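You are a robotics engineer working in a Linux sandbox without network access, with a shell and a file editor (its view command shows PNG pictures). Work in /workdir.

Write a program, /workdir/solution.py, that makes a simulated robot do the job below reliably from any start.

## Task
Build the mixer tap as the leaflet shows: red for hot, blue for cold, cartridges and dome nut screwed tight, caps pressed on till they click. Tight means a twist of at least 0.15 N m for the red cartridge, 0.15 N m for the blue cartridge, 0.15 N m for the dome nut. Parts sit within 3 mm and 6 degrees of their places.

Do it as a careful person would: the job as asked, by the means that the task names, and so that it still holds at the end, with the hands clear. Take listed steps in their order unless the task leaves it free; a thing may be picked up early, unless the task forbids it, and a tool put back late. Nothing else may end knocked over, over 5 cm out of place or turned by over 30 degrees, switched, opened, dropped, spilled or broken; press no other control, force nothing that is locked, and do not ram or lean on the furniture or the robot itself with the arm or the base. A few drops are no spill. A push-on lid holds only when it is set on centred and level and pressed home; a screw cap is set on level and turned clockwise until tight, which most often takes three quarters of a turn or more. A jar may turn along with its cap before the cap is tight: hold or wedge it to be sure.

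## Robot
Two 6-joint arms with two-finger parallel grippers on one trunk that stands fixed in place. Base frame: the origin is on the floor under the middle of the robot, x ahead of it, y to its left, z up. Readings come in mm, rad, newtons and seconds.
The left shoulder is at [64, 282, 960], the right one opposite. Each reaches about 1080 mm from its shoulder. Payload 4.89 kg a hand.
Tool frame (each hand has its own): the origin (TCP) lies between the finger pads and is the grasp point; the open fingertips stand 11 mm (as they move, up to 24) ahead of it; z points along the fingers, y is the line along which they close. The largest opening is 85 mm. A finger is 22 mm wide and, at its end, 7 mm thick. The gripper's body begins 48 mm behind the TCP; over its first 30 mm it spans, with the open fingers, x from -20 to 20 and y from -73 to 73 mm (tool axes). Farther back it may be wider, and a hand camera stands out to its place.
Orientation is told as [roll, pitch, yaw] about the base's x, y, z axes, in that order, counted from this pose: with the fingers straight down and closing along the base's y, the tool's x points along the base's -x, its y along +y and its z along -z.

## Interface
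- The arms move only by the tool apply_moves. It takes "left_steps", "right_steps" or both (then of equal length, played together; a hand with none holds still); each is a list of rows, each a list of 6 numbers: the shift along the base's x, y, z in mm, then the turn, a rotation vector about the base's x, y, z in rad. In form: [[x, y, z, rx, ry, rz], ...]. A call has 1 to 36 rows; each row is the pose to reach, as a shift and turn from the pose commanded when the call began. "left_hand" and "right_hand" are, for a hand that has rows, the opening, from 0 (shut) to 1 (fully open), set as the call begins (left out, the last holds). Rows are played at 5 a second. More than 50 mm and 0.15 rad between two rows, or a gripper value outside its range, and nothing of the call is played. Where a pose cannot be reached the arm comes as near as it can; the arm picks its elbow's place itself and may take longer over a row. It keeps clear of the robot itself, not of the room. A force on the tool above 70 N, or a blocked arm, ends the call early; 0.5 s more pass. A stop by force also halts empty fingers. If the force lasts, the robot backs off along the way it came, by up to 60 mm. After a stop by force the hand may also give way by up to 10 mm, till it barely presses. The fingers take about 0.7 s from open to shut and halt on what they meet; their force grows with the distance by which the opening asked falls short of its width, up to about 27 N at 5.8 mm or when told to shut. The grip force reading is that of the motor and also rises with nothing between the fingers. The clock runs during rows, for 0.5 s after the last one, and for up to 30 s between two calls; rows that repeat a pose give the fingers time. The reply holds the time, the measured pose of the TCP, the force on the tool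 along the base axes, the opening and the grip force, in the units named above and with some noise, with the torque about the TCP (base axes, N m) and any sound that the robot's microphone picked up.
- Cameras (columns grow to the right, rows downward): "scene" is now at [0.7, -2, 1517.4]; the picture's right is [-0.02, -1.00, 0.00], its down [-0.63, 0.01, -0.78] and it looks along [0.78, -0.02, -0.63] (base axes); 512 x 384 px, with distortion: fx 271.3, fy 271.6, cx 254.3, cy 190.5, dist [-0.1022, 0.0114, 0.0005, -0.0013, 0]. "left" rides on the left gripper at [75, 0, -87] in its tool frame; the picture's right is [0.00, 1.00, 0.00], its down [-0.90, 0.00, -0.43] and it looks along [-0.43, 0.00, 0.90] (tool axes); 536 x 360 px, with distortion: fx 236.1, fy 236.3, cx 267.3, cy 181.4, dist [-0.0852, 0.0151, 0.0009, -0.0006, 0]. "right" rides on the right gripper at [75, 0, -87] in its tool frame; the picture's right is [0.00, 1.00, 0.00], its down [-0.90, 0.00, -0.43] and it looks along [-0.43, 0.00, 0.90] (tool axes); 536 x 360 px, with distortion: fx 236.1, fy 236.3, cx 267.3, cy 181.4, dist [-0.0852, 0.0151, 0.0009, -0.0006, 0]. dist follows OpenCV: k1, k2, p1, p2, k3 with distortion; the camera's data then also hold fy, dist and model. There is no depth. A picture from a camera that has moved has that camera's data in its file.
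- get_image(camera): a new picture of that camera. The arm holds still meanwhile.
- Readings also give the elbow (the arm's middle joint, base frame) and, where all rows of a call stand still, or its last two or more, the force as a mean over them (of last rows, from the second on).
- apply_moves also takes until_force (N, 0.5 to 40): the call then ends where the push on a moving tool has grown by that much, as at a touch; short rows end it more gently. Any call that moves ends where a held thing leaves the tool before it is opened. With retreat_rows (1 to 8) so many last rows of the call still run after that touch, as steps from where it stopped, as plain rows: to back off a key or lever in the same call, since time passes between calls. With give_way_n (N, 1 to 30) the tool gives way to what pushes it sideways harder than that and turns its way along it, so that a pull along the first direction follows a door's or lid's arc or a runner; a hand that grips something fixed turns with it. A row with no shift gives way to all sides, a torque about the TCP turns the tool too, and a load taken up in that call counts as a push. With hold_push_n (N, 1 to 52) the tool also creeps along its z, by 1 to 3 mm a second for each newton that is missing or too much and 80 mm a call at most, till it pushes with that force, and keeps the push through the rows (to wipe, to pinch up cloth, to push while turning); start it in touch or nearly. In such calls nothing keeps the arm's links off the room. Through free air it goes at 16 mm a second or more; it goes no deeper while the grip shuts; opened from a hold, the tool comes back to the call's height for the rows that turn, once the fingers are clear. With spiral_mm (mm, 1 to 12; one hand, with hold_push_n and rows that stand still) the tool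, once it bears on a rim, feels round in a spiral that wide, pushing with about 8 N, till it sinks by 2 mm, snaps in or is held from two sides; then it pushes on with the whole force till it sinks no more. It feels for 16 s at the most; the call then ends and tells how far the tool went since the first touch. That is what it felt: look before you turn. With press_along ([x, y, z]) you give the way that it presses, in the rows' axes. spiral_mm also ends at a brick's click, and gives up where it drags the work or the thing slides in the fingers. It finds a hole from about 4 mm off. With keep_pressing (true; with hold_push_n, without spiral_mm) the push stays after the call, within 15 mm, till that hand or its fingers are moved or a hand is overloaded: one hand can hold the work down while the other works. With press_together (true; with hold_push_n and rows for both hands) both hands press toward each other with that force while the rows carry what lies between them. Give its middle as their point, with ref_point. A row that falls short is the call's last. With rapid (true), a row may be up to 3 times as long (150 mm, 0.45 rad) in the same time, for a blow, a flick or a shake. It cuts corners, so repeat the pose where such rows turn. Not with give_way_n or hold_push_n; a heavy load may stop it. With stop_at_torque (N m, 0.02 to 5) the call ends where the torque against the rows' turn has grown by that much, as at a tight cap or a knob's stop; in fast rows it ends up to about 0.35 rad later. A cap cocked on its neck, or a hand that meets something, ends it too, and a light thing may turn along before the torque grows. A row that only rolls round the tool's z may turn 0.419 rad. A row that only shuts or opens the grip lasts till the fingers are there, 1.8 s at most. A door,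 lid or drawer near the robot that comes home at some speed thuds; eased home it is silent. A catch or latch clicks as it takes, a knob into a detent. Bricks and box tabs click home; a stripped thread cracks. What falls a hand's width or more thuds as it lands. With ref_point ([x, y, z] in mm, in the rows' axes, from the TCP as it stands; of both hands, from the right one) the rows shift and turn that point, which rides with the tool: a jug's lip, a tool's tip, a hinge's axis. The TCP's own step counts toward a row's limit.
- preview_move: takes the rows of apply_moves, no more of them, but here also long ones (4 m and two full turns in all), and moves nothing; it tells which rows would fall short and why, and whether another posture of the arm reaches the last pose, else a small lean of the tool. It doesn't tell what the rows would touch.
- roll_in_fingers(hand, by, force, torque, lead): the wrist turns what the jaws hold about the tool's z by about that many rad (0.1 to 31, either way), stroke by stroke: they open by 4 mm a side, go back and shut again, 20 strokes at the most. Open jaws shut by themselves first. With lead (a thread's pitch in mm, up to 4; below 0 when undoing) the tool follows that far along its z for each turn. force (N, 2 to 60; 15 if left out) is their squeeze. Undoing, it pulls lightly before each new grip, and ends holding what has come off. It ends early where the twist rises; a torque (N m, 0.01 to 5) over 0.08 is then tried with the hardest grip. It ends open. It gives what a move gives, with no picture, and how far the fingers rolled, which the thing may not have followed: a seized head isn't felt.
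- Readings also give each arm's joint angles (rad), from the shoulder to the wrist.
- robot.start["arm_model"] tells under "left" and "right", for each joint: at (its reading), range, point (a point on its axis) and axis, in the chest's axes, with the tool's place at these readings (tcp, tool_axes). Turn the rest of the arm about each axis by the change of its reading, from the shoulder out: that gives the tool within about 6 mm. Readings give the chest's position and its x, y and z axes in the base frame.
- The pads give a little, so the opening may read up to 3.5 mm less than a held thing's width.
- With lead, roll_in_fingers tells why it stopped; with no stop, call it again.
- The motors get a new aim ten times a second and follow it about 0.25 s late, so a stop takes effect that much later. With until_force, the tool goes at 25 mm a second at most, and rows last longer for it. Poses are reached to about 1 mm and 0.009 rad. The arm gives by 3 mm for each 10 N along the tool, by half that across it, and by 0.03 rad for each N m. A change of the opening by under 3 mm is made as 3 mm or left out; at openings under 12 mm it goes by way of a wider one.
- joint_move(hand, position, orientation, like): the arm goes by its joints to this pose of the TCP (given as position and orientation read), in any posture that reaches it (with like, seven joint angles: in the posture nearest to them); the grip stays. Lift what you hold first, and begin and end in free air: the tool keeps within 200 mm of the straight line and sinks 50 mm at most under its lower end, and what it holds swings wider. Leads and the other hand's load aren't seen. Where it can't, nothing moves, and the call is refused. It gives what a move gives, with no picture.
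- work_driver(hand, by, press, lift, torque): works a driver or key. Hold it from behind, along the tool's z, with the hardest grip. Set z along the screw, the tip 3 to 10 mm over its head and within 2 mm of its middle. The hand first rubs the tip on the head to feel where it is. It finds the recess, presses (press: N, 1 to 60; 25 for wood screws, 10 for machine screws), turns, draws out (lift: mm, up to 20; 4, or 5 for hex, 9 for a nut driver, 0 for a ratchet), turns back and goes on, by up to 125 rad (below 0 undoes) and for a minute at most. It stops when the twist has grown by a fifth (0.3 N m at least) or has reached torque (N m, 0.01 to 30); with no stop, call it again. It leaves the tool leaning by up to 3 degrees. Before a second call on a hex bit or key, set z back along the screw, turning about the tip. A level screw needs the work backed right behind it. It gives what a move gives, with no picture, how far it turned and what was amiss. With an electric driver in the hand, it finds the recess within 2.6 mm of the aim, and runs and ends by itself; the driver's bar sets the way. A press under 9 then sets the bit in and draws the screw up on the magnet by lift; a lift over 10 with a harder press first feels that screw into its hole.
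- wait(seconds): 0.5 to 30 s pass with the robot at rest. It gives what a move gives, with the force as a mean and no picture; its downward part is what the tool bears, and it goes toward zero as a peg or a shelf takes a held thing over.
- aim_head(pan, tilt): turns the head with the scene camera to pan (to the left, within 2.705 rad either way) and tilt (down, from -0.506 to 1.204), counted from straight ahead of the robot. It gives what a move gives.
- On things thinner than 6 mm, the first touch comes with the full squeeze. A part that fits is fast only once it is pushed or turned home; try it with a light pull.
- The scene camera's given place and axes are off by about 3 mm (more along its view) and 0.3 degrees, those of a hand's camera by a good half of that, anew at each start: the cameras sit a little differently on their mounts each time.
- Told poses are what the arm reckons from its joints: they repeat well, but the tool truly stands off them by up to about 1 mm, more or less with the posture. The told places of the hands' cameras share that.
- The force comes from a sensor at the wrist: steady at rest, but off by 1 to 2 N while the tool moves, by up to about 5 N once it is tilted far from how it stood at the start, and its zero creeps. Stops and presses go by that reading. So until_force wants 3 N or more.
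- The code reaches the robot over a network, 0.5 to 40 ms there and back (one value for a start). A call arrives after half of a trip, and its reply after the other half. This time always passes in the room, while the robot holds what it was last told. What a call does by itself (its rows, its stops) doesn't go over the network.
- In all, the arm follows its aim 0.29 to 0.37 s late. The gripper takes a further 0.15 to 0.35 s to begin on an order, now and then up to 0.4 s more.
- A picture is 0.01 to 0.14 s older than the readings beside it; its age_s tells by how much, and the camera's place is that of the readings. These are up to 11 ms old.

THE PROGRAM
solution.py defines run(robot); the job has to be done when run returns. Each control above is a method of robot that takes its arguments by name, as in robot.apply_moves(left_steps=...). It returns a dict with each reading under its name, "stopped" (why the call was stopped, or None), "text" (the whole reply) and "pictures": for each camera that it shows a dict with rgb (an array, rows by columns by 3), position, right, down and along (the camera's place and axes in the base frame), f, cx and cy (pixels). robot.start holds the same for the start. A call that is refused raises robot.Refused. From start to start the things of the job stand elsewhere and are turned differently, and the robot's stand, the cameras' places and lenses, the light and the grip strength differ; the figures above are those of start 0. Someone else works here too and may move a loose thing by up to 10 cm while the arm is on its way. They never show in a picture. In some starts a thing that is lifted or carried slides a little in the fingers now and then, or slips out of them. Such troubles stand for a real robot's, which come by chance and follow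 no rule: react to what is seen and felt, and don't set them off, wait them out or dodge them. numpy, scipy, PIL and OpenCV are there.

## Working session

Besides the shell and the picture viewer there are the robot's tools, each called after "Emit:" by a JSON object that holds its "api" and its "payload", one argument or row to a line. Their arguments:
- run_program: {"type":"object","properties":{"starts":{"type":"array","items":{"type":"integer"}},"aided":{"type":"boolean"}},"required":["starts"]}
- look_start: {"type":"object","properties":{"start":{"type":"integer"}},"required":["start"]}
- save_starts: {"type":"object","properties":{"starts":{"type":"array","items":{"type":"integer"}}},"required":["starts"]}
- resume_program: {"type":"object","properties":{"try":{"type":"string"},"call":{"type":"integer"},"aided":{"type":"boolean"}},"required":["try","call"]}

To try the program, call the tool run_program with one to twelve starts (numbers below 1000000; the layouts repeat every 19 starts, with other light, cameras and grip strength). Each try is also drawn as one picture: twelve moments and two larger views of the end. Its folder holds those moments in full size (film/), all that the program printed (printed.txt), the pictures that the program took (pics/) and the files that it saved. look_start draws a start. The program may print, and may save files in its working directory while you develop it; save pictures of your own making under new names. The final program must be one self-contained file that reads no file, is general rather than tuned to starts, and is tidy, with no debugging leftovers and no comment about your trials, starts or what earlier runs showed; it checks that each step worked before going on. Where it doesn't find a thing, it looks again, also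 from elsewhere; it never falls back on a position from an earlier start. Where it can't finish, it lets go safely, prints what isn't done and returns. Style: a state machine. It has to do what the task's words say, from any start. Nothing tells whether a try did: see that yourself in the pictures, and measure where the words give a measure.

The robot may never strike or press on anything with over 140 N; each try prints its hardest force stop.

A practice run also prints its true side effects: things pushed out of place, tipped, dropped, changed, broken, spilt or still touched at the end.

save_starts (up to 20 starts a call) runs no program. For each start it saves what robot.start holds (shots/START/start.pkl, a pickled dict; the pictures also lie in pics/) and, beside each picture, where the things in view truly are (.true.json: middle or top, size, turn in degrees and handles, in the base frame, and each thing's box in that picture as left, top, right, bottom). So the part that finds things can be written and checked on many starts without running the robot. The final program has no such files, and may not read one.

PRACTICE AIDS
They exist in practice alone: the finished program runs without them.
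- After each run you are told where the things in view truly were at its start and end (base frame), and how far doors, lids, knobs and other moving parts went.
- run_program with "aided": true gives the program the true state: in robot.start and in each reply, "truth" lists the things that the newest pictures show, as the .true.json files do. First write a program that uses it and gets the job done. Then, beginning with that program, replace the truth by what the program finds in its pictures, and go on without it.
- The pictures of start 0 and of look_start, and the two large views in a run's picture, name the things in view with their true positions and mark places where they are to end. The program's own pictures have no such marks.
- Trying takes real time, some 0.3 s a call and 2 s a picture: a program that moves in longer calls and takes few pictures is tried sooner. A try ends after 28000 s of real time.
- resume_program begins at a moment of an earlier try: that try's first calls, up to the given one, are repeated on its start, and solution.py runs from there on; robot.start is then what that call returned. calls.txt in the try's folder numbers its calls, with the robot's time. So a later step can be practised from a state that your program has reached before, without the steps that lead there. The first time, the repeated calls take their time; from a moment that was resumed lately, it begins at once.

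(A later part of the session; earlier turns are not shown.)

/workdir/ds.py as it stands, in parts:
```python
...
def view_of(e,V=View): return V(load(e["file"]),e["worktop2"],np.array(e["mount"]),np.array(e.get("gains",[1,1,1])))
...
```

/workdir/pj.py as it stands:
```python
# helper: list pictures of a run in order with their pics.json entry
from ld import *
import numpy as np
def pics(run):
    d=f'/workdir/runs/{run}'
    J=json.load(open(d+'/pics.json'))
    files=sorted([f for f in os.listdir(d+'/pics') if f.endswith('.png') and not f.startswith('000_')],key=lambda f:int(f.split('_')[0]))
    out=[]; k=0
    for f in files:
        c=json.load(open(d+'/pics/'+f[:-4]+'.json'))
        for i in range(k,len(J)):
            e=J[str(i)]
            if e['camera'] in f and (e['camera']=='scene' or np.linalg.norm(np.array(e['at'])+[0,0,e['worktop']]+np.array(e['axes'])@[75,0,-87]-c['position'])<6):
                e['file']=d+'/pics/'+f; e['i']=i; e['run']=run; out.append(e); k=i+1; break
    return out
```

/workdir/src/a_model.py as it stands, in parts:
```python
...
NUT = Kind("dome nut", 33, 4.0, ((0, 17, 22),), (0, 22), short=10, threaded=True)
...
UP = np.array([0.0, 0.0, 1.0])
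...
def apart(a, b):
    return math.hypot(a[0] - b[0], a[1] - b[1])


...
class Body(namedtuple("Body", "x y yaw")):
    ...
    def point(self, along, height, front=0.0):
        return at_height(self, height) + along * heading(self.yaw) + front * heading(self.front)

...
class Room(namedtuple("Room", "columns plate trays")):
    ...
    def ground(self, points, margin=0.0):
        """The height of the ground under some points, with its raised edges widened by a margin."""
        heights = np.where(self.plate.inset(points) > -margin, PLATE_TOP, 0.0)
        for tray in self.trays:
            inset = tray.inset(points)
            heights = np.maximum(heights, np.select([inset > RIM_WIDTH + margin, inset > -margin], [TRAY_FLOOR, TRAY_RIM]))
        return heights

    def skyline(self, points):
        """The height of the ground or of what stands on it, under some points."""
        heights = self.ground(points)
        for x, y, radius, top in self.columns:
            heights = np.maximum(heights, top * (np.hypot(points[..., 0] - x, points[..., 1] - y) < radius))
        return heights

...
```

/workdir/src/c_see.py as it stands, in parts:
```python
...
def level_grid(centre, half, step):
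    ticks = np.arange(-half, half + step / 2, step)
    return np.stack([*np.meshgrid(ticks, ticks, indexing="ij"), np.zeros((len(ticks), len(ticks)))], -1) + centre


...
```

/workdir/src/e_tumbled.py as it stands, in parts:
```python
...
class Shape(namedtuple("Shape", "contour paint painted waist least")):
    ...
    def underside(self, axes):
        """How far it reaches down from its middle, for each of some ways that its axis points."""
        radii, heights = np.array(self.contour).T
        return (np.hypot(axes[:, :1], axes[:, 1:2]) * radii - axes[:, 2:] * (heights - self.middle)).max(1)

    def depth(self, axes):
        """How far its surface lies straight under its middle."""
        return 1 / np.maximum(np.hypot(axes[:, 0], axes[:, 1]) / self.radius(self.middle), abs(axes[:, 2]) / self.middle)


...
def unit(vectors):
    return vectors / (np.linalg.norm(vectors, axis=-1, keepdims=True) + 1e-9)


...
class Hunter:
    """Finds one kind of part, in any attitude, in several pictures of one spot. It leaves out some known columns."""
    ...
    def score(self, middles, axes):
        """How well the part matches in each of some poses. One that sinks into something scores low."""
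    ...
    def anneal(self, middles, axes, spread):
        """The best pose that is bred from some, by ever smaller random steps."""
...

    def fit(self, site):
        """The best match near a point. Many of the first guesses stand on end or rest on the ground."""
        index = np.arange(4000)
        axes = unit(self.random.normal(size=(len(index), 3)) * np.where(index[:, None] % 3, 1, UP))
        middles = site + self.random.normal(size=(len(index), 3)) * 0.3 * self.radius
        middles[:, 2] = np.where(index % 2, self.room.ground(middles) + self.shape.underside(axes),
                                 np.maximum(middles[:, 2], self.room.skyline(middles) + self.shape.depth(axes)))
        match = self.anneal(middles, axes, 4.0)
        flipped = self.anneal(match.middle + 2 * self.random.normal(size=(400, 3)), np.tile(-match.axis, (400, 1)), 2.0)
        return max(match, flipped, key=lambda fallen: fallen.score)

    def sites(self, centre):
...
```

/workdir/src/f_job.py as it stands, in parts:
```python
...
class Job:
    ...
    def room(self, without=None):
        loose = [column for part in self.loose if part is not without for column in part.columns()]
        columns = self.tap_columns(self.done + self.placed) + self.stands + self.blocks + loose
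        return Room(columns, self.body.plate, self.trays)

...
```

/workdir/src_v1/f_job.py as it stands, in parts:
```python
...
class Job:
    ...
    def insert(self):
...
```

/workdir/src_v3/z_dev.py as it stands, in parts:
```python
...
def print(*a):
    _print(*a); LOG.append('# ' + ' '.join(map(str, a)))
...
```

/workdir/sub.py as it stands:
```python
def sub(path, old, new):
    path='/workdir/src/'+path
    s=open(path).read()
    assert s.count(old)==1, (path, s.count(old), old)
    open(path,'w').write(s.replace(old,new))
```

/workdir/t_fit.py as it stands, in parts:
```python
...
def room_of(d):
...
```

```bash
cd /workdir; sed -n 290,570p src/f_job.py; cat src/z_dev.py; cat hook_drop.py; cat t_fit.py dr.py
```

```text
        excess = self.touch(touching_pose(arm, body.point(POST, PLATE_TOP, 80), 0, ANY_YAW, self.room()), 0, 4)
        if abs(excess) > 8:
            raise Trouble("the plate is not felt where it was seen")
        arm.set_worktop(worktop + excess)
        arm.mount, self.body, _, _ = fit_mount(shots, body, arm.worktop, 0.01)
        arm.gains = colour_gains([View(picture, arm.worktop, arm.mount) for picture, _ in shots], self.body)
        arm.calibrated = True
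        return State.CALIBRATE

    def survey(self):
        self.trays.sort(key=lambda tray: -self.arm.sign * tray.at[1])
        for index, tray in enumerate(self.trays):
            view = self.look_down(tray.at)
            self.trays[index] = fit_tray(view, tray)
            self.note_parts(view)
        self.stands = self.stands or [column for part in self.loose for column in part.columns(part.kind.stand)]
        return State.CHOOSE

    def choose(self):
        """Picks out a part for this step, rather a clear match in a tray than a doubtful one beside it."""
        grasps = [plan_grasp(self.arms, part, self.body, self.target, self.room(part), self.clear)
                  for part in self.candidates()]
        if not grasps:
            return State.SEARCH
        self.grasp = min(grasps, key=lambda grasp: grasp.cost + 40 * (grasp.part.foot[2] == 0) - 30 * grasp.part.score)
        if self.grasp.arm is None:
            self.blocks = []
            raise Trouble("no hand can take it")
        self.use(self.grasp.arm)
        return State.SIGHT

    def sight(self):
        """Measures the body with the arm that will bring the part, standing much as it will then."""
        if not self.measure_body(self.grasp.placing):
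            raise Trouble("the body's dots can't be seen")
        return State.APPROACH

    def search(self):
        """Looks where the part was last, then at the trays, round the tap and along the worktop."""
        plate = self.body.point(POST, 0, PLATE_MIDDLE)
        row = [plate + (0, across, 0) for across in (0, 150, 300, 450, -150, -300, -450)]
        spots = [self.last_seen] * (self.last_seen is not None) + [tray.at for tray in self.trays] + row
        for swing in (0.0, 1.5, -1.5):
            for spot in spots:
                self.note_parts(self.look_down(spot, swing))
                if self.candidates():
                    return State.CHOOSE
        return self.setback("it can't be found", State.GIVE_UP)

    def approach(self):
        """Looks at the part from above and again from just over it."""
        arm, kind, self.last_seen = self.arm, self.kind, self.grasp.part.foot
        self.tried.append(self.last_seen)
        self.fly(self.aloft(self.grasp.pose), opening=kind.opening)
        self.note_parts(arm.look())
        part = next((part for part in self.loose if part.kind is kind and apart(part.foot, self.last_seen) < 15), None)
        if part is None:
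            return self.setback("it is not where it was", State.SEARCH)
        grasp = plan_grasp([arm], part, self.body, self.target, self.room(part), self.clear)
        if grasp.arm is None:
            return self.setback("this hand can't take it", State.CHOOSE)
        self.fly(self.aloft(grasp.pose))
        arm.feel(grasp.pose.raised(kind.height + 12 - kind.grip), 5.0, 6)
        seen = Finder(arm.look(), arm.opening).find_again(part, 8)
        self.loose.remove(part)
        if seen is None:
            return self.setback("it is not there on a closer look", State.SEARCH)
        self.loose.append(seen)
        yaw = grasp.pose.yaw + (wrap(seen.yaw - part.yaw, 2 * math.pi / kind.faces) if kind.faces else 0.0)
        pose = holding(seen.foot, nominal_hold(kind, grasp.pose.tilt), yaw, grasp.pose.tilt)
        self.grasp = grasp._replace(part=seen, pose=pose)
        arm.travel(pose.level_with(arm.position[2] - 3))
        return State.GRIP

    def grip(self):
        """Goes down round the part, shuts the fingers and lifts it a little."""
        arm, kind, part, pose = self.arm, self.kind, self.grasp.part, self.grasp.pose
        if arm.feel(pose, 4.0, 6) and arm.position[2] > pose.at[2] + 2.5:
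            tips = [arm.position + arm.axes @ (0, side * (arm.opening / 2 + 3), tip_length(arm.opening)) for side in (-1, 1)]
            self.blocks += [(x, y, 1, z + 3) for x, y, z in tips]
            self.rise()
            return self.setback("the fingers met something on the way down", State.CHECK if self.placed else State.CHOOSE)
        arm.settle()
        arm.set_fingers(kind.squeeze)
        if kind.faces > 2 and 0 < arm.opening - kind.width - 2 < 4:
            # The fingers stand on two corners.
            turn = -math.copysign(math.pi / kind.faces, arm.posture(pose)[1])
            part.yaw, pose = part.yaw + turn, holding(part.foot, nominal_hold(kind, pose.tilt), pose.yaw + turn, pose.tilt)
            arm.set_fingers(kind.opening)
            arm.travel(pose)
            arm.set_fingers(kind.squeeze)
        if abs(arm.opening + 1 - kind.width) > 3.5:
            arm.set_fingers(kind.opening)
            self.rise()
            return self.setback("the fingers did not get it", State.CHECK if self.placed else State.CHOOSE)
        self.hold = (part.foot - arm.position) @ arm.axes * (1, 0, 1)
        self.turned = part.yaw - arm.pose.yaw
        self.loose = [other for other in self.loose if apart(other.foot, part.foot) > 15]
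        on_tap, self.placed = self.placed, False
        if not arm.feel(pose.raised(40 if kind is SPOUT else 12), 4.0, 8):
            return State.CARRY
        if on_tap:
            return State.SEAT
        self.let_go()
        return self.setback("it can't be lifted", State.SEARCH)

    def carry(self):
        """Takes the part over its place, and sees that the body has stayed where it was."""
        arm = self.arm
        self.rise()
        start, goal = arm.pose, self.aloft(self.placing_pose())
        sweep = np.linspace(arm.unwound(start), arm.unwound(goal)) + self.turned
        if self.kind is SPOUT and np.cos(sweep).max() > 0.5:
            # Its long arm swings round clear of what stands behind the trays.
            front = (start.at + goal.at) / 2 - (60, 0, 0)
            arm.travel(start._replace(at=front), goal._replace(at=front), goal)
        else:
            arm.travel(goal)
        if (self.setbacks or not body_in_place(arm.look(), self.body)) and not self.measure_body(goal):
            raise Trouble("the body's dots can't be seen")
        return State.LOWER

    def lower(self):
        """Brings the part down, slowly over the mouth of its place, until it meets something."""
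        arm, pose = self.arm, self.placing_pose()
        near = pose.raised(self.step.mouth - self.target[2] + 10)
        if apart(arm.aim_at, pose.at) > 0.4 or abs(wrap(arm.pose.yaw - pose.yaw)) > 0.02:
            self.fly(self.aloft(pose))
        arm.snapped = False
        if not (arm.position[2] > near.at[2] + 12 and arm.feel(near, 5.0, 5)) and not arm.feel(pose.raised(-7), 1.5, 5):
            return self.setback("it met nothing at its place", State.CARRY)
        if arm.opening < self.kind.width - 6:
            raise Slipped("it slipped out of the fingers")
        return State.SEAT

    def seat(self):
        """Helps a part in that is held up. One that has slid in the fingers seems to stay a little high."""
        if self.foot[2] > self.target[2] + 1.5:
            self.arm.feel_round()
        if self.foot[2] > self.target[2] + max(min(4 + 2 * self.setbacks, 10), 0.4 * (self.step.mouth - self.target[2])):
            return self.setback("it did not go in", State.CARRY)
        return State.START_THREAD if self.kind.threaded else State.CLICK if self.kind in CAPS else State.RELEASE

    def click(self):
        if not self.arm.snapped:
            self.arm.feel(self.arm.pose.raised(-16), 1.0, CAP_PUSH)
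        self.fastened = self.arm.snapped
        return State.RELEASE

    def start_thread(self):
        """Gives the part its first turn with the grip that brought it."""
        arm, tilt, foot = self.arm, self.grasp.pose.tilt, at_height(self.target, self.foot[2])
        self.hold = (foot - arm.position) @ arm.axes * (1, 0, 1)
        last = stroke_end(arm, self.kind, foot, self.hold, arm.unwound(arm.pose), tilt, self.around_target(), -1)
        _, turn = self.swing(foot, self.hold, last, tilt, THREAD_LEAD, turn=0.1, stop_at_torque=SNUG_TWIST)
        self.level = max(min(foot[2], self.target[2]) - THREAD_LEAD * turn, self.step.seat)
        self.let_go()
        return State.SCREW

    def screw(self):
        """Turns the part stroke by stroke, quickly until it is snug and then slowly until it is tight."""
        kind = self.kind
        strokes = plan_strokes(self.arms, self.arm, kind, self.target, self.around_target())
        if strokes.arm is None:
            raise Trouble("no hand can turn it")
        arm, tilt, hold = strokes.arm, strokes.tilt, nominal_hold(kind, strokes.tilt)
        around = apart(arm.position + arm.axes @ hold, self.target) < 5 and arm.position[2] < self.clear + 20
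        if not around or abs(tilt - arm.pose.tilt) > 0.02:
            self.rise()
            self.use(arm)
            yaw = (strokes.first + strokes.last) / 2
            self.measure_body(holding(self.target, hold, yaw, tilt))
            entry = holding(at_height(self.target, self.level), hold, yaw, tilt)
            self.fly(self.aloft(entry), opening=kind.opening)
            if arm.feel(entry, 4.0, 6):
                raise Trouble("the fingers met something on the way down")
        to_go, stops = (self.level - self.step.seat) / THREAD_LEAD + 4 * math.pi, 0
        for _ in range(MOST_STROKES):
            foot = at_height(self.target, self.level)
            first = min(strokes.first, strokes.last + 3.0) if stops else strokes.first
            first -= (first - self.yaw - math.pi / 2) % (math.pi / 3) if kind.faces else 0.0
            self.swing(foot, hold, first, tilt, 0.0)
            arm.settle()
            arm.set_fingers(0)
            if stops:
                stopped, turn = self.swing(foot, hold, max(strokes.last, first - 1.0), tilt, THREAD_LEAD,
                                           turn=0.03, stop_at_torque=TIGHT_TWIST)
            else:
                stopped, turn = self.swing(foot, hold, strokes.last, tilt, THREAD_LEAD, turn=0.1, stop_at_torque=SNUG_TWIST)
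            loaded = arm.twist_about(foot)
            arm.set_fingers(kind.opening)
            self.level, self.yaw = max(self.level - THREAD_LEAD * turn, self.step.seat), arm.pose.yaw - math.pi / 2
            to_go, stops = to_go - turn, stops + 1 if stopped else 0
            self.fastened = stops > 2 or (stops == 2 and abs(loaded - arm.twist_about(foot)) > 0.19)
            if self.fastened or to_go < 0:
                break
        self.rise()
        return State.CHECK

    def release(self):
        self.let_go()
        self.rise()
        return State.CHECK

    def check(self):
        """Feels for the part's top. A cap that has not clicked is pressed home with the same move."""
        step, kind, (opening, top) = self.step, self.kind, self.kind.gauge
        self.measure_body(self.arm.pose._replace(at=self.target))
        seat = self.body.point(step.place, step.seat)
        pose = touching_pose(self.arm, seat + top * UP, opening, ANY_YAW, self.around_target())
        excess = self.touch(pose, opening, 1.4 * CAP_PUSH if kind in CAPS and not self.fastened else 4)
        self.level = step.mouth if kind is SEAL else step.seat + excess
        if excess < -HEIGHT_TOLERANCE or (kind is SEAL and not Finder(self.arm.look(), opening).sees_seal(seat)):
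            self.placed = self.fastened = False
            return self.setback("it is not on the tap", State.SEARCH)
        if kind.threaded and excess < kind.short - 2 and not (self.fastened and excess < HEIGHT_TOLERANCE):
            return self.setback("it is not tight yet", State.SCREW)
        if excess > HEIGHT_TOLERANCE:
            return self.setback(f"it stands {excess:.0f} mm too high", State.RETAKE)
        return State.ALIGN if kind in (SPOUT, NUT) else State.ADVANCE

    def retake(self):
        """Comes over a part that has not gone down on the tap, to set it on anew."""
        part, self.fastened = Part(self.kind, at_height(self.target, self.level), self.yaw), False
        grasp = plan_grasp([self.arm], part, self.body, self.target, self.beside_target(), self.clear)
        if grasp.arm is None:
            raise Trouble("the hand can't take it off again")
        self.grasp = grasp
        self.fly(self.aloft(grasp.pose), opening=self.kind.opening)
        return State.GRIP

    def align(self):
        """Sees that the spout points out over the plate's front, and else leads it there between the fingers."""
        hub, yaw = self.spout_heading()
        error = wrap(yaw - self.body.front)
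        if abs(error) < HEADING_TOLERANCE:
            return State.ADVANCE
        arm, opening, turn = self.arm, 2 * TUBE_RADIUS + 16, -np.clip(error, -0.5, 0.5)
        spot = hub + 55 * (heading(yaw) + TUBE_SLOPE * UP) - TUBE_RADIUS * UP
        pose = touching_pose(arm, spot, opening, (yaw, yaw + math.pi), self.beside_target())
        self.fly(self.aloft(pose), opening=opening)
        if not arm.feel(pose, 4.0, 6):
            arm.feel(holding(hub, (hub - pose.at) @ pose.axes, pose.yaw + turn, pose.tilt), 2.0, 8)
            arm.set_fingers(2 * TUBE_RADIUS)
            arm.set_fingers(opening)
        self.rise()
        return self.setback(f"the spout pointed {math.degrees(error):.0f} degrees off", State.ALIGN)

    def advance(self):
        if self.step is LEAFLET[-1]:
            for arm in self.arms:
                arm.park()
            print("The tap is built.")
            return State.END
        self.done += 1
        self.begin_step()
        return State.CHOOSE

    def dropped(self):
        self.let_go()
        return State.CHECK if self.placed else State.SEARCH

    def recover(self):
        self.free_hand()
        return State.LOCATE

    def give_up(self):
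        print("Not done:", ", ".join(step.kind.name for step in LEAFLET[self.done:]))
        self.free_hand()
        for arm in self.arms:
            arm.park()
        return State.END


def run(robot):
    Job(robot).run()

# ================= dev
import json, pickle, time
KINDS = {k.name: k for k in (SEAL, RED_CARTRIDGE, BLUE_CARTRIDGE, COVER, HANDLE, RED_CAP, BLUE_CAP, RING, SPOUT, NUT)}
LOG = []; PICS = {}; CUR = {}; SUM = {'seat': [], 'gauge': [], 'w': [], 'spiral': [], 'other': []}
class Spy:
    def __init__(s, robot):
        s.r = robot; s.start = robot.start; s.Refused = robot.Refused; s.n = CALL0; s.last = {}
    def get_image(s, camera):
        r = s.r.get_image(camera=camera); s.n += 1; s.truth = r.get('truth')
        job = CUR['job']; arm = job.arm
        PICS[len(PICS)] = dict(camera=camera, truth=r.get('truth'), mount=arm.mount.tolist(), gains=arm.gains.tolist(), trays=[[*t.at, t.yaw] for t in job.trays], worktop=arm.worktop, state=CUR.get('state'),
            done=job.done, at=arm.position.tolist(), axes=arm.axes.tolist(), w=arm.opening, hold=None if job.hold is None else list(job.hold), turned=job.turned,
            body=None if job.body is None else list(job.body), loose=[(p.kind.name, list(p.foot), p.yaw, float(p.score)) for p in job.loose])
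        msg = ''
        if r.get('truth'):
            c = [t for t in r['truth'] if t['name'] == job.kind.name]
            if c:
                t = min(c, key=lambda t: apart(t['centre'], arm.position))
                rel = (np.array(t['centre']) - arm.position - arm.worktop * UP) @ arm.axes
                msg = f"{t['name']} {t['centre']} yaw {t.get('yaw')} tilt {t.get('tilt')} rel {rel.round(1)}"
        LOG.append(f"{s.n} pic #{len(PICS) - 1} {msg}")
        return r
    def __getattr__(s, name):
        def call(**kw):
            r = getattr(s.r, name)(**kw); s.n += 1
            h = 'left' if 'left_steps' in kw else 'right'
            rows = kw.get(h + '_steps', [[]])
            opts = {k: (round(float(v), 2) if isinstance(v, float) else v) for k, v in kw.items() if not k.endswith('_steps') and k != 'press_along'}
            extra = [l[:150] for l in r['text'].split('\n') if not l.startswith(('stopped', 'left_', 'right_', 't:', 'chest', 'head', 'left joints', 'right joints'))]
            LOG.append(f"{s.n} t{r['t']} {h[0]} {len(rows)}r {np.round(rows[-1], 1).tolist()} {opts or ''} > {r[h + '_position']} {r[h + '_orientation']} F{r[h + '_ft_force']} T{r[h + '_wrist_torque']} w{r[h + '_grip_width']} {(r['stopped'] or '')[:90]} {extra or ''}")
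            if 'spiral_mm' in kw: SUM['spiral'].append(CUR['job'].done)
            return r
        return call
_print = print
def print(*a):
    _print(*a); LOG.append('# ' + ' '.join(map(str, a)))
def _wrap_state(name):
    f = getattr(Job, name)
    def g(self):
        CUR['state'] = name
        LOG.append(f"== {name} {self.done} {self.kind.name}")
        if name in ('choose', 'search'): pickle.dump(dict(n=self.robot.n, body=tuple(self.body), done=self.done, stands=self.stands, trays=[tuple(t) for t in self.trays], last_seen=self.last_seen, loose=[(p.kind.name, p.foot, p.yaw, p.score) for p in self.loose], arms=[(a.mount, a.worktop, a.gains) for a in self.arms]), open(f'state_{self.robot.n}.pkl', 'wb'))
        if name == 'seat': SUM['seat'].append(round(float(self.foot[2] - self.target[2]), 1)); LOG.append(f"   {(self.foot - self.target).round(1)}")
        r = f(self)
        if name == 'survey': LOG.append(f"   {[(a.mount.round(1).tolist(), round(a.worktop, 2)) for a in self.arms]} {np.round(self.body, 2)}"); SUM['other'].append(len(self.loose))
        if name in ('survey', 'search'): LOG.append('   ' + str([(p.kind.name[:8], p.foot.round().tolist(), round(float(p.score), 2)) for p in self.loose]))
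        if name == 'grip': SUM['w'].append(self.arm.opening)
        if name == 'approach' and r is State.GRIP: LOG.append(f"   {self.arm.side} yaw {self.grasp.pose.yaw:.2f} tilt {math.degrees(self.grasp.pose.tilt):.0f} foot {self.grasp.part.foot.round(1)} {self.grasp.part.score:.2f}")
        return r
    setattr(Job, name, g)
for _s in State:
    if _s is not State.END: _wrap_state(_s.name.lower())
_touch, _head = Job.touch, Job.spout_heading
def touch(self, *a):
    e = _touch(self, *a); SUM['gauge'].append(round(float(e), 1)); LOG.append(f"   gauge {e:.1f}"); return e
def head(self):
    r = _head(self); SUM['other'].append(round(math.degrees(wrap(r[1] - self.body.front)), 1)); return r
Job.touch, Job.spout_heading = touch, head
def run(robot):
    job = CUR['job'] = Job(Spy(robot))
    job.done = FIRST
    try:
        hook(job)
        job.run()
    finally:
        open('log.txt', 'w').write('\n'.join(LOG)); json.dump(PICS, open('pics.json', 'w')); json.dump(SUM, open('sum.json', 'w'))
def hook(job): pass
def hook(job):
    import random
    rnd = random.Random(int(abs(job.robot.start['left_position'][0] * 1000 + job.robot.start['right_position'][1] * 77)))
    OUT = SUM['drops'] = []
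    def things(name): return [t for t in job.robot.truth or [] if t['name'] == name]
    def carry(self):
        arm = self.arm; CUR['state'] = 'drop'
        name = self.kind.name
        others = [p.foot for p in self.loose if p.kind is self.kind] + [np.array(d['t']['centre']) for d in OUT if d['name'] == name and d['t']]
        u = rnd.random()
        goal = self.aloft(self.placing_pose())
        try:
            if u < 0.0:
                top = self.aloft(arm.pose)
                arm.travel(top.level_with(arm.position[2] + (top.at[2] - arm.position[2]) * rnd.uniform(0.1, 0.9)), stride=20)
                at = self.foot; arm.go(top, stride=20, opening=self.kind.width + 6)
            else:
                self.rise(); s = arm.pose; f = rnd.uniform(0.1, 0.85)
                y0, y1 = arm.unwound(s), arm.unwound(goal)
                arm.travel(Pose(s.at + f * (goal.at - s.at), y0 + f * (y1 - y0), s.tilt), stride=20)
                at = self.foot; arm.go(goal, stride=rnd.choice((20, 45)), opening=self.kind.width + 6)
        except Slipped: at = self.foot
        self.hold = None
        self.robot.wait(seconds=2)
        def find():
            c = [t for t in things(name) if all(apart(t['centre'], o) > (90 if self.kind is SPOUT else 4) for o in others)]
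            return c[0] if c else None
        t = None
        for sw in (-2.0, 0.01, 2.0): self.look_down(at, sw); t = t or find()
        if t is None:
            for a in self.arms: a.park()
            self.robot.get_image(camera='scene'); t = find()
        OUT.append(dict(name=name, at=at.round().tolist(), u=u, t=t))
        if t and t['centre'][2] > 850 and t['centre'][0] < 900:
            if t['tilt'] > 5 or rnd.random() < 0.4:
                for sw in (2.0, 0.01, -2.0):
                    self.fly(self.aloft(overhead(self.arm, np.array(t['centre']) + [rnd.uniform(-4, 4), rnd.uniform(-4, 4), 0], 200, sw))); self.arm.look()
        if t and t['centre'][2] > 850:
            self.stands += [(*t['centre'][:2], max(t['size']) / 2 if self.kind is not SPOUT else 20, t['foot_top_z'][1] - 860)]
        return nxt(self)
    def nxt(self):
        if self.done == 13:
            for a in self.arms: a.park()
            self.robot.get_image(camera='scene')
            return State.END
        self.done += 1; self.begin_step()
        return State.CHOOSE
    def skip(self):
        self.hold = None; self.rise()
        return nxt(self)
    Job.sight = lambda self: nxt(self) if self.kind is SPOUT else State.APPROACH
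    Job.carry = carry; Job.search = skip; Job.give_up = skip; Job.recover = skip; Job.dropped = skip
    tc = Job.tap_columns
    Job.tap_columns = lambda self, steps: self.body.columns() + [(*self.body.point(p, 0)[:2], 4, 108) for p in (HOT, COLD)]
    def cand(self):
        return [p for p in self.loose if p.kind is self.kind and not self.tried and all(not d['t'] or apart(d['t']['centre'], p.foot) > 15 for d in OUT)]
    Job.candidates = cand
from dr import *
import sys,time,pickle
from multiprocessing import Pool
from PIL import Image
exec(src('e'))
MODE=sys.argv[2]
D=[d for d in drops(['021']) if (len(d['E'])==6 or MODE=='far') and any(a in d['name'] for a in sys.argv[1].split(','))]
def room_of(d):
    e=d['E'][0]; b=Body(*e['body']); cols=b.columns()
    first=next(x for x in d['all'] if len(x['loose'])>=13)
    for n,f,y,s in first['loose']: cols+=Part(KINDS[n],np.array(f),y).columns(KINDS[n].stand)
    seen={(t['name'],tuple(t['centre'])):t for x in d['E'] for t in x['truth'] or []}
    for t in seen.values():
        if t['name'] in KINDS and not (t['name']==d['name'] and apart(t['centre'],d['c'])<3):
            if t['tilt']<5: cols+=truth_parts([t])[0].columns()
            else: cols.append((*t['centre'][:2],max(t['size'][:2])/2*0.9 if 'spout' not in t['name'] else 20,t['centre'][2]-860+t['size'][2]/2))
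    return Room(cols,b.plate,[Slab(np.array(t[:3]),t[3],TRAY_LENGTH,TRAY_DEPTH) for t in e['trays']])
def draw(H,f,v,c,s):
    im,M=crop(v,c,75,s); mid=f.middle
    sight=unit(v.eye-mid); side=unit(np.cross(f.axis,sight)); fr=np.array([np.cross(side,f.axis),side,f.axis])
    px=v.project(mid+H.dashes[int(round(math.acos(sight@f.axis)/SLANTS[1]))].mean(1)@fr)
    for p in px@M[:,:2].T+M[:,2]: cv2.circle(im,(int(p[0]+.5),int(p[1]+.5)),1,(255,0,255),-1)
    return im
def one(i):
    d=D[i]; k=KINDS[d['name']]; V=[view_of(e) for e in {'far':d['E'][:3],'near':d['E'][3:],'all':d['E']}[MODE]]
    room=room_of(d); H=Hunter(k,V,room,room.columns if MODE=="far" else [c for c in room.columns if c[3]>d["c"][2] or apart(c,d["c"])>c[2]+k.width/2])
    S=H.sites(np.array(d['at'])) if MODE=='far' else [d['c']+[2,-2,2]]
    F=[]
    for s in S:
        f=H.fit(s); F.append((f,0,s))
    if not F: return f"{d['run']} {d['step']} {k.name} no site",np.hstack([crop(v,d['c'],75,2.5)[0] for v in V[-3:]]),None
    f,other,s=max(F,key=lambda f:f[0].score); rank=[x[0] is f for x in F].index(True)
    cen=lambda f:f.middle+f.axis*(k.height/2-H.shape.middle)
    c=cen(f); tilt=math.degrees(math.acos(f.axis[2])); tt=d['t']['tilt']
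    if k in(SEAL,RING): tilt,tt=min(tilt,180-tilt),min(tt,180-tt)
    right=[x[0].score for x in F if np.linalg.norm(cen(x[0])-d['c'])<8]; wrong=[x[0].score for x in F if np.linalg.norm(cen(x[0])-d['c'])>15]
    bad=np.linalg.norm(c-d['c'])>4 or abs(tilt-tt)>15
    im=np.hstack([draw(H,f,v,c if MODE=='far' else d['c'],2.0 if k.height>20 and k is not NUT else 2.8) for v in V[-3:]]); cv2.putText(im,f"{d['run'][-2:]}/{d['step']} t{tt} {tilt:.0f}",(2,12),0,.45,(255,255,0),1)
    return f"{d['run'][-2:]}/{d['step']:2} {k.name[:6]:6} tilt {tt:3} {tilt:3.0f} err {np.linalg.norm(c-d['c']):4.1f} #{rank} right {max(right,default=0):.2f} wrong {max(wrong,default=0):.2f} fell {apart(d['c'],d['at']):.0f} {'BAD' if bad else ''}",im,(d['run'],d['step'],f.middle,f.axis,bad)
t=time.time()
with Pool(2) as P: R=P.map(one,range(len(D)))
for r in sorted(R,key=lambda r:r[0][6:12]):
    if len(sys.argv)>3 or r[2] is None or r[2][-1]: print(r[0])
print('bad',sum(r[2] is None or r[2][-1] for r in R),'of',len(R),round(time.time()-t),'s')
rows=[r[1] for r in R if r[2] is None or r[2][-1]][:27]
while len(rows)%3 or not rows: rows.append(R[0][1]*0)
Image.fromarray(np.vstack([np.hstack(rows[i:i+3]) for i in range(0,len(rows),3)])).save('pics/t.png')
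pickle.dump([r[2] for r in R],open(f'fits_{MODE}.pkl','wb'))
from ds import *
def drops(prefixes):
    out=[]
    for r in RUNS:
        if r[:3] not in prefixes: continue
        D=json.load(open(f'/workdir/runs/{r}/sum.json'))['drops']; E=entries([r])
        steps=sorted({e['done'] for e in E if e['state']=='drop'})
        for d,s in zip(D,steps):
            d['run']=r; d['E']=[e for e in E if e['state']=='drop' and e['done']==s]; d['all']=E; d['step']=s
            if d['t'] and d['t']['centre'][2]>850: d['c']=np.array(d['t']['centre'])-[0,0,860]; out.append(d)
    return out
```

```bash
cd /workdir; cat sub.py ds.py; python - <<'E'
from sub import sub
sub('e_tumbled.py', '''    def fit(self, site):
        """The best match near a point. Many of the first guesses stand on end or rest on the ground."""
        index = np.arange(4000)
        axes = unit(self.random.normal(size=(len(index), 3)) * np.where(index[:, None] % 3, 1, UP))
        middles = site + self.random.normal(size=(len(index), 3)) * 0.3 * self.radius
        middles[:, 2] = np.where(index % 2, self.room.ground(middles) + self.shape.underside(axes),
                                 np.maximum(middles[:, 2], self.room.skyline(middles) + self.shape.depth(axes)))
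        match = self.anneal(middles, axes, 4.0)
        flipped = self.anneal(match.middle + 2 * self.random.normal(size=(400, 3)), np.tile(-match.axis, (400, 1)), 2.0)
        return max(match, flipped, key=lambda fallen: fallen.score)
''', '''    def guesses(self, site, axes):
        """Poses near a point; half of them rest on the ground."""
        middles = site + self.random.normal(size=axes.shape) * 0.3 * self.radius
        middles[:, 2] = np.where(np.arange(len(axes)) % 2, self.room.ground(middles) + self.shape.underside(axes),
                                 np.maximum(middles[:, 2], self.room.skyline(middles) + self.shape.depth(axes)))
        return middles, axes

    def fit(self, site):
        """The best match near a point: of a part that lies anyhow, the other way round, on its foot or on its top."""
        match = self.anneal(*self.guesses(site, unit(self.random.normal(size=(3000, 3)))), 4.0)
        others = [self.anneal(*self.guesses(near, np.tile(axis, (800, 1))), 1.5)
                  for near, axis in ((match.middle, -match.axis), (site, UP), (site, -UP))]
        return max(match, *others, key=lambda fallen: fallen.score)
''')
E
export OMP_NUM_THREADS=1 OPENBLAS_NUM_THREADS=1; python t_fit.py "cover,nut,ring,seal,cap,cartr,tap h" near v
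```

```text
def sub(path, old, new):
    path='/workdir/src/'+path
    s=open(path).read()
    assert s.count(old)==1, (path, s.count(old), old)
    open(path,'w').write(s.replace(old,new))
# data set of pictures with truth
from pj import *
exec(src('abcd'))
KINDS = {k.name: k for k in (SEAL, RED_CARTRIDGE, BLUE_CARTRIDGE, COVER, HANDLE, RED_CAP, BLUE_CAP, RING, SPOUT, NUT)}
def truth_parts(truth,KINDS=KINDS):
    out = []
    for t in truth or []:
        if t['name'] in KINDS:
            k = KINDS[t['name']]; y = math.radians(t.get('yaw', 0)); p = at_height(t['centre'], t['foot_top_z'][0] - 860)
            if k.name=='swivel spout': y -= math.pi / 2; p -= 66 * heading(y); p[2] += 1
            if abs(p[2] - k.rest) < 2: p[2] = k.rest
            q=Part(k, p, y); q.tilt=t.get('tilt',0); out.append(q)
    return out
def entries(runs):
    out=[]
    for r in runs:
        P=[e for e in pics(r) if e['camera']!='scene']
        cal={}
        for e in P:
            if e['state']!='survey' or any(e['mount']): cal[e['camera']]=(e['mount'],e['worktop'])
        for e in P:
            if e['camera'] in cal: e['mount'],e['worktop2']=cal[e['camera']]; out.append(e)
    return out
def view_of(e,V=View): return V(load(e["file"]),e["worktop2"],np.array(e["mount"]),np.array(e.get("gains",[1,1,1])))
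RUNS=sorted(r for r in os.listdir('/workdir/runs') if r[:3]>='013' and os.path.exists(f'/workdir/runs/{r}/pics.json'))
def crop(v,p,half,s):
    u=v.project(p); M=np.array([[-s,0,half+s*u[0]],[0,-s,half+s*u[1]]],float)
    im=cv2.warpAffine(v.rgb,M,(2*half,2*half),flags=cv2.INTER_CUBIC).clip(0,255)
    return (255*(im/255.)**0.7).astype(np.uint8).copy(),M
30/ 3 blue c tilt 101 104 err  1.0 #0 right 0.39 wrong 0.00 fell 120 
31/ 3 blue c tilt 101  97 err  2.3 #0 right 0.39 wrong 0.00 fell 67 
32/ 3 blue c tilt 101 102 err  1.2 #0 right 0.39 wrong 0.00 fell 55 
34/ 3 blue c tilt  82  81 err  1.7 #0 right 0.43 wrong 0.00 fell 97 
36/ 3 blue c tilt 101 103 err  2.6 #0 right 0.39 wrong 0.00 fell 43 
37/ 3 blue c tilt   0   1 err  0.9 #0 right 0.46 wrong 0.00 fell 62 
30/ 9 blue h tilt 106 103 err  1.8 #0 right 0.46 wrong 0.00 fell 37 
31/ 9 blue h tilt   0   2 err  1.0 #0 right 0.51 wrong 0.00 fell 21 
32/ 9 blue h tilt   0   3 err  1.3 #0 right 0.42 wrong 0.00 fell 74 
33/ 9 blue h tilt  90  91 err  2.2 #0 right 0.49 wrong 0.00 fell 47 
35/ 9 blue h tilt   0   2 err  0.5 #0 right 0.52 wrong 0.00 fell 21 
36/ 9 blue h tilt   0  11 err  2.3 #0 right 0.45 wrong 0.00 fell 30 
30/ 5 chrome tilt   0  17 err  3.1 #0 right 0.46 wrong 0.00 fell 40 BAD
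32/ 4 chrome tilt  92  91 err  2.0 #0 right 0.30 wrong 0.00 fell 138 
34/ 4 chrome tilt  24  21 err  1.7 #0 right 0.52 wrong 0.00 fell 37 
35/ 4 chrome tilt 153 154 err  1.1 #0 right 0.58 wrong 0.00 fell 46 
36/ 4 chrome tilt 125 124 err  1.9 #0 right 0.31 wrong 0.00 fell 61 
36/ 5 chrome tilt   0  17 err  3.2 #0 right 0.51 wrong 0.00 fell 23 BAD
37/ 5 chrome tilt  12   8 err  2.1 #0 right 0.45 wrong 0.00 fell 4 
32/13 dome n tilt  43  10 err  5.1 #0 right 0.32 wrong 0.00 fell 51 BAD
33/13 dome n tilt  23  22 err  0.7 #0 right 0.32 wrong 0.00 fell 47 
35/13 dome n tilt 180   3 err 11.7 #0 right 0.00 wrong 0.00 fell 37 BAD
36/13 dome n tilt  27   7 err  2.6 #0 right 0.31 wrong 0.00 fell 15 BAD
37/13 dome n tilt  14   5 err  5.2 #0 right 0.37 wrong 0.00 fell 16 BAD
30/10 glide  tilt   0   2 err  1.7 #0 right 0.86 wrong 0.00 fell 27 
31/10 glide  tilt  10  10 err  1.0 #0 right 0.55 wrong 0.00 fell 4 
31/12 glide  tilt  18  13 err  1.6 #0 right 0.61 wrong 0.00 fell 20 
32/10 glide  tilt  32  34 err  0.7 #0 right 0.71 wrong 0.00 fell 19 
33/10 glide  tilt  23  24 err  1.8 #0 right 0.63 wrong 0.00 fell 22 
33/12 glide  tilt  28  31 err  4.2 #0 right 0.64 wrong 0.00 fell 42 BAD
34/10 glide  tilt  21  21 err  1.2 #0 right 0.79 wrong 0.00 fell 25 
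34/12 glide  tilt  17  19 err 12.3 #0 right 0.00 wrong 0.00 fell 78 BAD
35/10 glide  tilt  37  25 err  4.5 #0 right 0.54 wrong 0.00 fell 31 BAD
35/12 glide  tilt   0   2 err  0.9 #0 right 0.84 wrong 0.00 fell 50 
36/10 glide  tilt  36  31 err  2.8 #0 right 0.47 wrong 0.00 fell 15 
37/10 glide  tilt  32  31 err  1.3 #0 right 0.72 wrong 0.00 fell 21 
37/12 glide  tilt   0   2 err  0.9 #0 right 0.78 wrong 0.00 fell 62 
30/ 2 red ca tilt   0   2 err  1.8 #0 right 0.41 wrong 0.00 fell 17 
31/ 2 red ca tilt  99  99 err  0.6 #0 right 0.40 wrong 0.00 fell 41 
32/ 2 red ca tilt  31  30 err  2.0 #0 right 0.39 wrong 0.00 fell 60 
34/ 2 red ca tilt 101  98 err  1.6 #0 right 0.42 wrong 0.00 fell 42 
35/ 2 red ca tilt   0   3 err  0.9 #0 right 0.48 wrong 0.00 fell 53 
36/ 2 red ca tilt  41  40 err  2.0 #0 right 0.42 wrong 0.00 fell 49 
37/ 2 red ca tilt  31  29 err  1.0 #0 right 0.41 wrong 0.00 fell 19 
34/ 8 red ha tilt  90  88 err  1.6 #0 right 0.41 wrong 0.00 fell 13 
35/ 8 red ha tilt  90  93 err  1.3 #0 right 0.50 wrong 0.00 fell 42 
36/ 8 red ha tilt 180 177 err  1.7 #0 right 0.62 wrong 0.00 fell 31 
37/ 8 red ha tilt 180 179 err  1.2 #0 right 0.64 wrong 0.00 fell 37 
30/ 0 rubber tilt   0   9 err  0.9 #0 right 0.54 wrong 0.00 fell 63 
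31/ 0 rubber tilt   0   6 err  1.4 #0 right 0.52 wrong 0.00 fell 43 
32/ 0 rubber tilt   0  11 err  1.2 #0 right 0.45 wrong 0.00 fell 2 
32/ 1 rubber tilt   0   6 err  1.4 #0 right 0.51 wrong 0.00 fell 60 
34/ 0 rubber tilt  90  86 err  2.3 #0 right 0.37 wrong 0.00 fell 26 
34/ 1 rubber tilt   0   7 err  2.1 #0 right 0.49 wrong 0.00 fell 12 
35/ 1 rubber tilt  90  90 err  1.2 #0 right 0.38 wrong 0.00 fell 71 
36/ 0 rubber tilt  90  82 err 34.5 #0 right 0.00 wrong 0.04 fell 46 BAD
36/ 1 rubber tilt  51  58 err  1.3 #0 right 0.36 wrong 0.00 fell 23 
37/ 1 rubber tilt   0   5 err  1.3 #0 right 0.49 wrong 0.00 fell 63 
30/ 7 tap ha tilt   0   8 err  1.2 #0 right 0.46 wrong 0.00 fell 33 
31/ 6 tap ha tilt 180 178 err  1.4 #0 right 0.59 wrong 0.00 fell 71 
31/ 7 tap ha tilt 180 179 err  0.8 #0 right 0.54 wrong 0.00 fell 135 
32/ 6 tap ha tilt 151  18 err  1.5 #0 right 0.45 wrong 0.00 fell 62 BAD
34/ 7 tap ha tilt  32  29 err  1.6 #0 right 0.56 wrong 0.00 fell 19 
35/ 6 tap ha tilt 158 157 err  0.6 #0 right 0.59 wrong 0.00 fell 44 
36/ 6 tap ha tilt 164 168 err  1.5 #0 right 0.52 wrong 0.00 fell 31 
36/ 7 tap ha tilt  22  20 err  1.4 #0 right 0.52 wrong 0.00 fell 132 
37/ 7 tap ha tilt  90  90 err  1.7 #0 right 0.41 wrong 0.00 fell 56 
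bad 11 of 67 54 s
```

```bash
cd /workdir; export OMP_NUM_THREADS=1 OPENBLAS_NUM_THREADS=1; cat > /tmp/a.py <<'E'
import sys; sys.argv=['x','nut','near']; sys.path.insert(0,'/workdir')
s=open('/workdir/t_fit.py').read().split('t=time.time()')[0]
exec(s)
d=[d for d in D if d['run'].endswith('35')][0]
k=NUT; V=[view_of(e) for e in d['E'][3:]]; room=room_of(d)
print(d['t'], [np.round(c) for c in room.columns if apart(c,d['c'])<50])
H=Hunter(k,V,room,[c for c in room.columns if c[3]>d["c"][2] or apart(c,d["c"])>c[2]+k.width/2])
for dz in range(-4,8,2):
    g=level_grid(d['c']+dz*UP,4,1).reshape(-1,3)
    s=H.score(g,np.tile(-UP,(len(g),1))); print(dz,s.max().round(2),g[s.argmax()]-d['c'], room.skyline(g[s.argmax()][None]))
E
python /tmp/a.py
```

```text
{'name': 'dome nut', 'centre': [792.0, -217.0, 871.0], 'size': [33.0, 33.0, 22.0], 'yaw': 106.0, 'tilt': 180, 'foot_top_z': [860.0, 882.0]} [array([ 798., -258.,   16.,   14.])]
-4 0.14 [ 1.  0. -4.] [0.]
-2 0.38 [ 1.  0. -2.] [0.]
0 0.39 [1. 0. 0.] [0.]
2 0.38 [1. 0. 2.] [0.]
4 0.35 [1. 0. 4.] [0.]
6 0.31 [ 1. -1.  6.] [0.]
```

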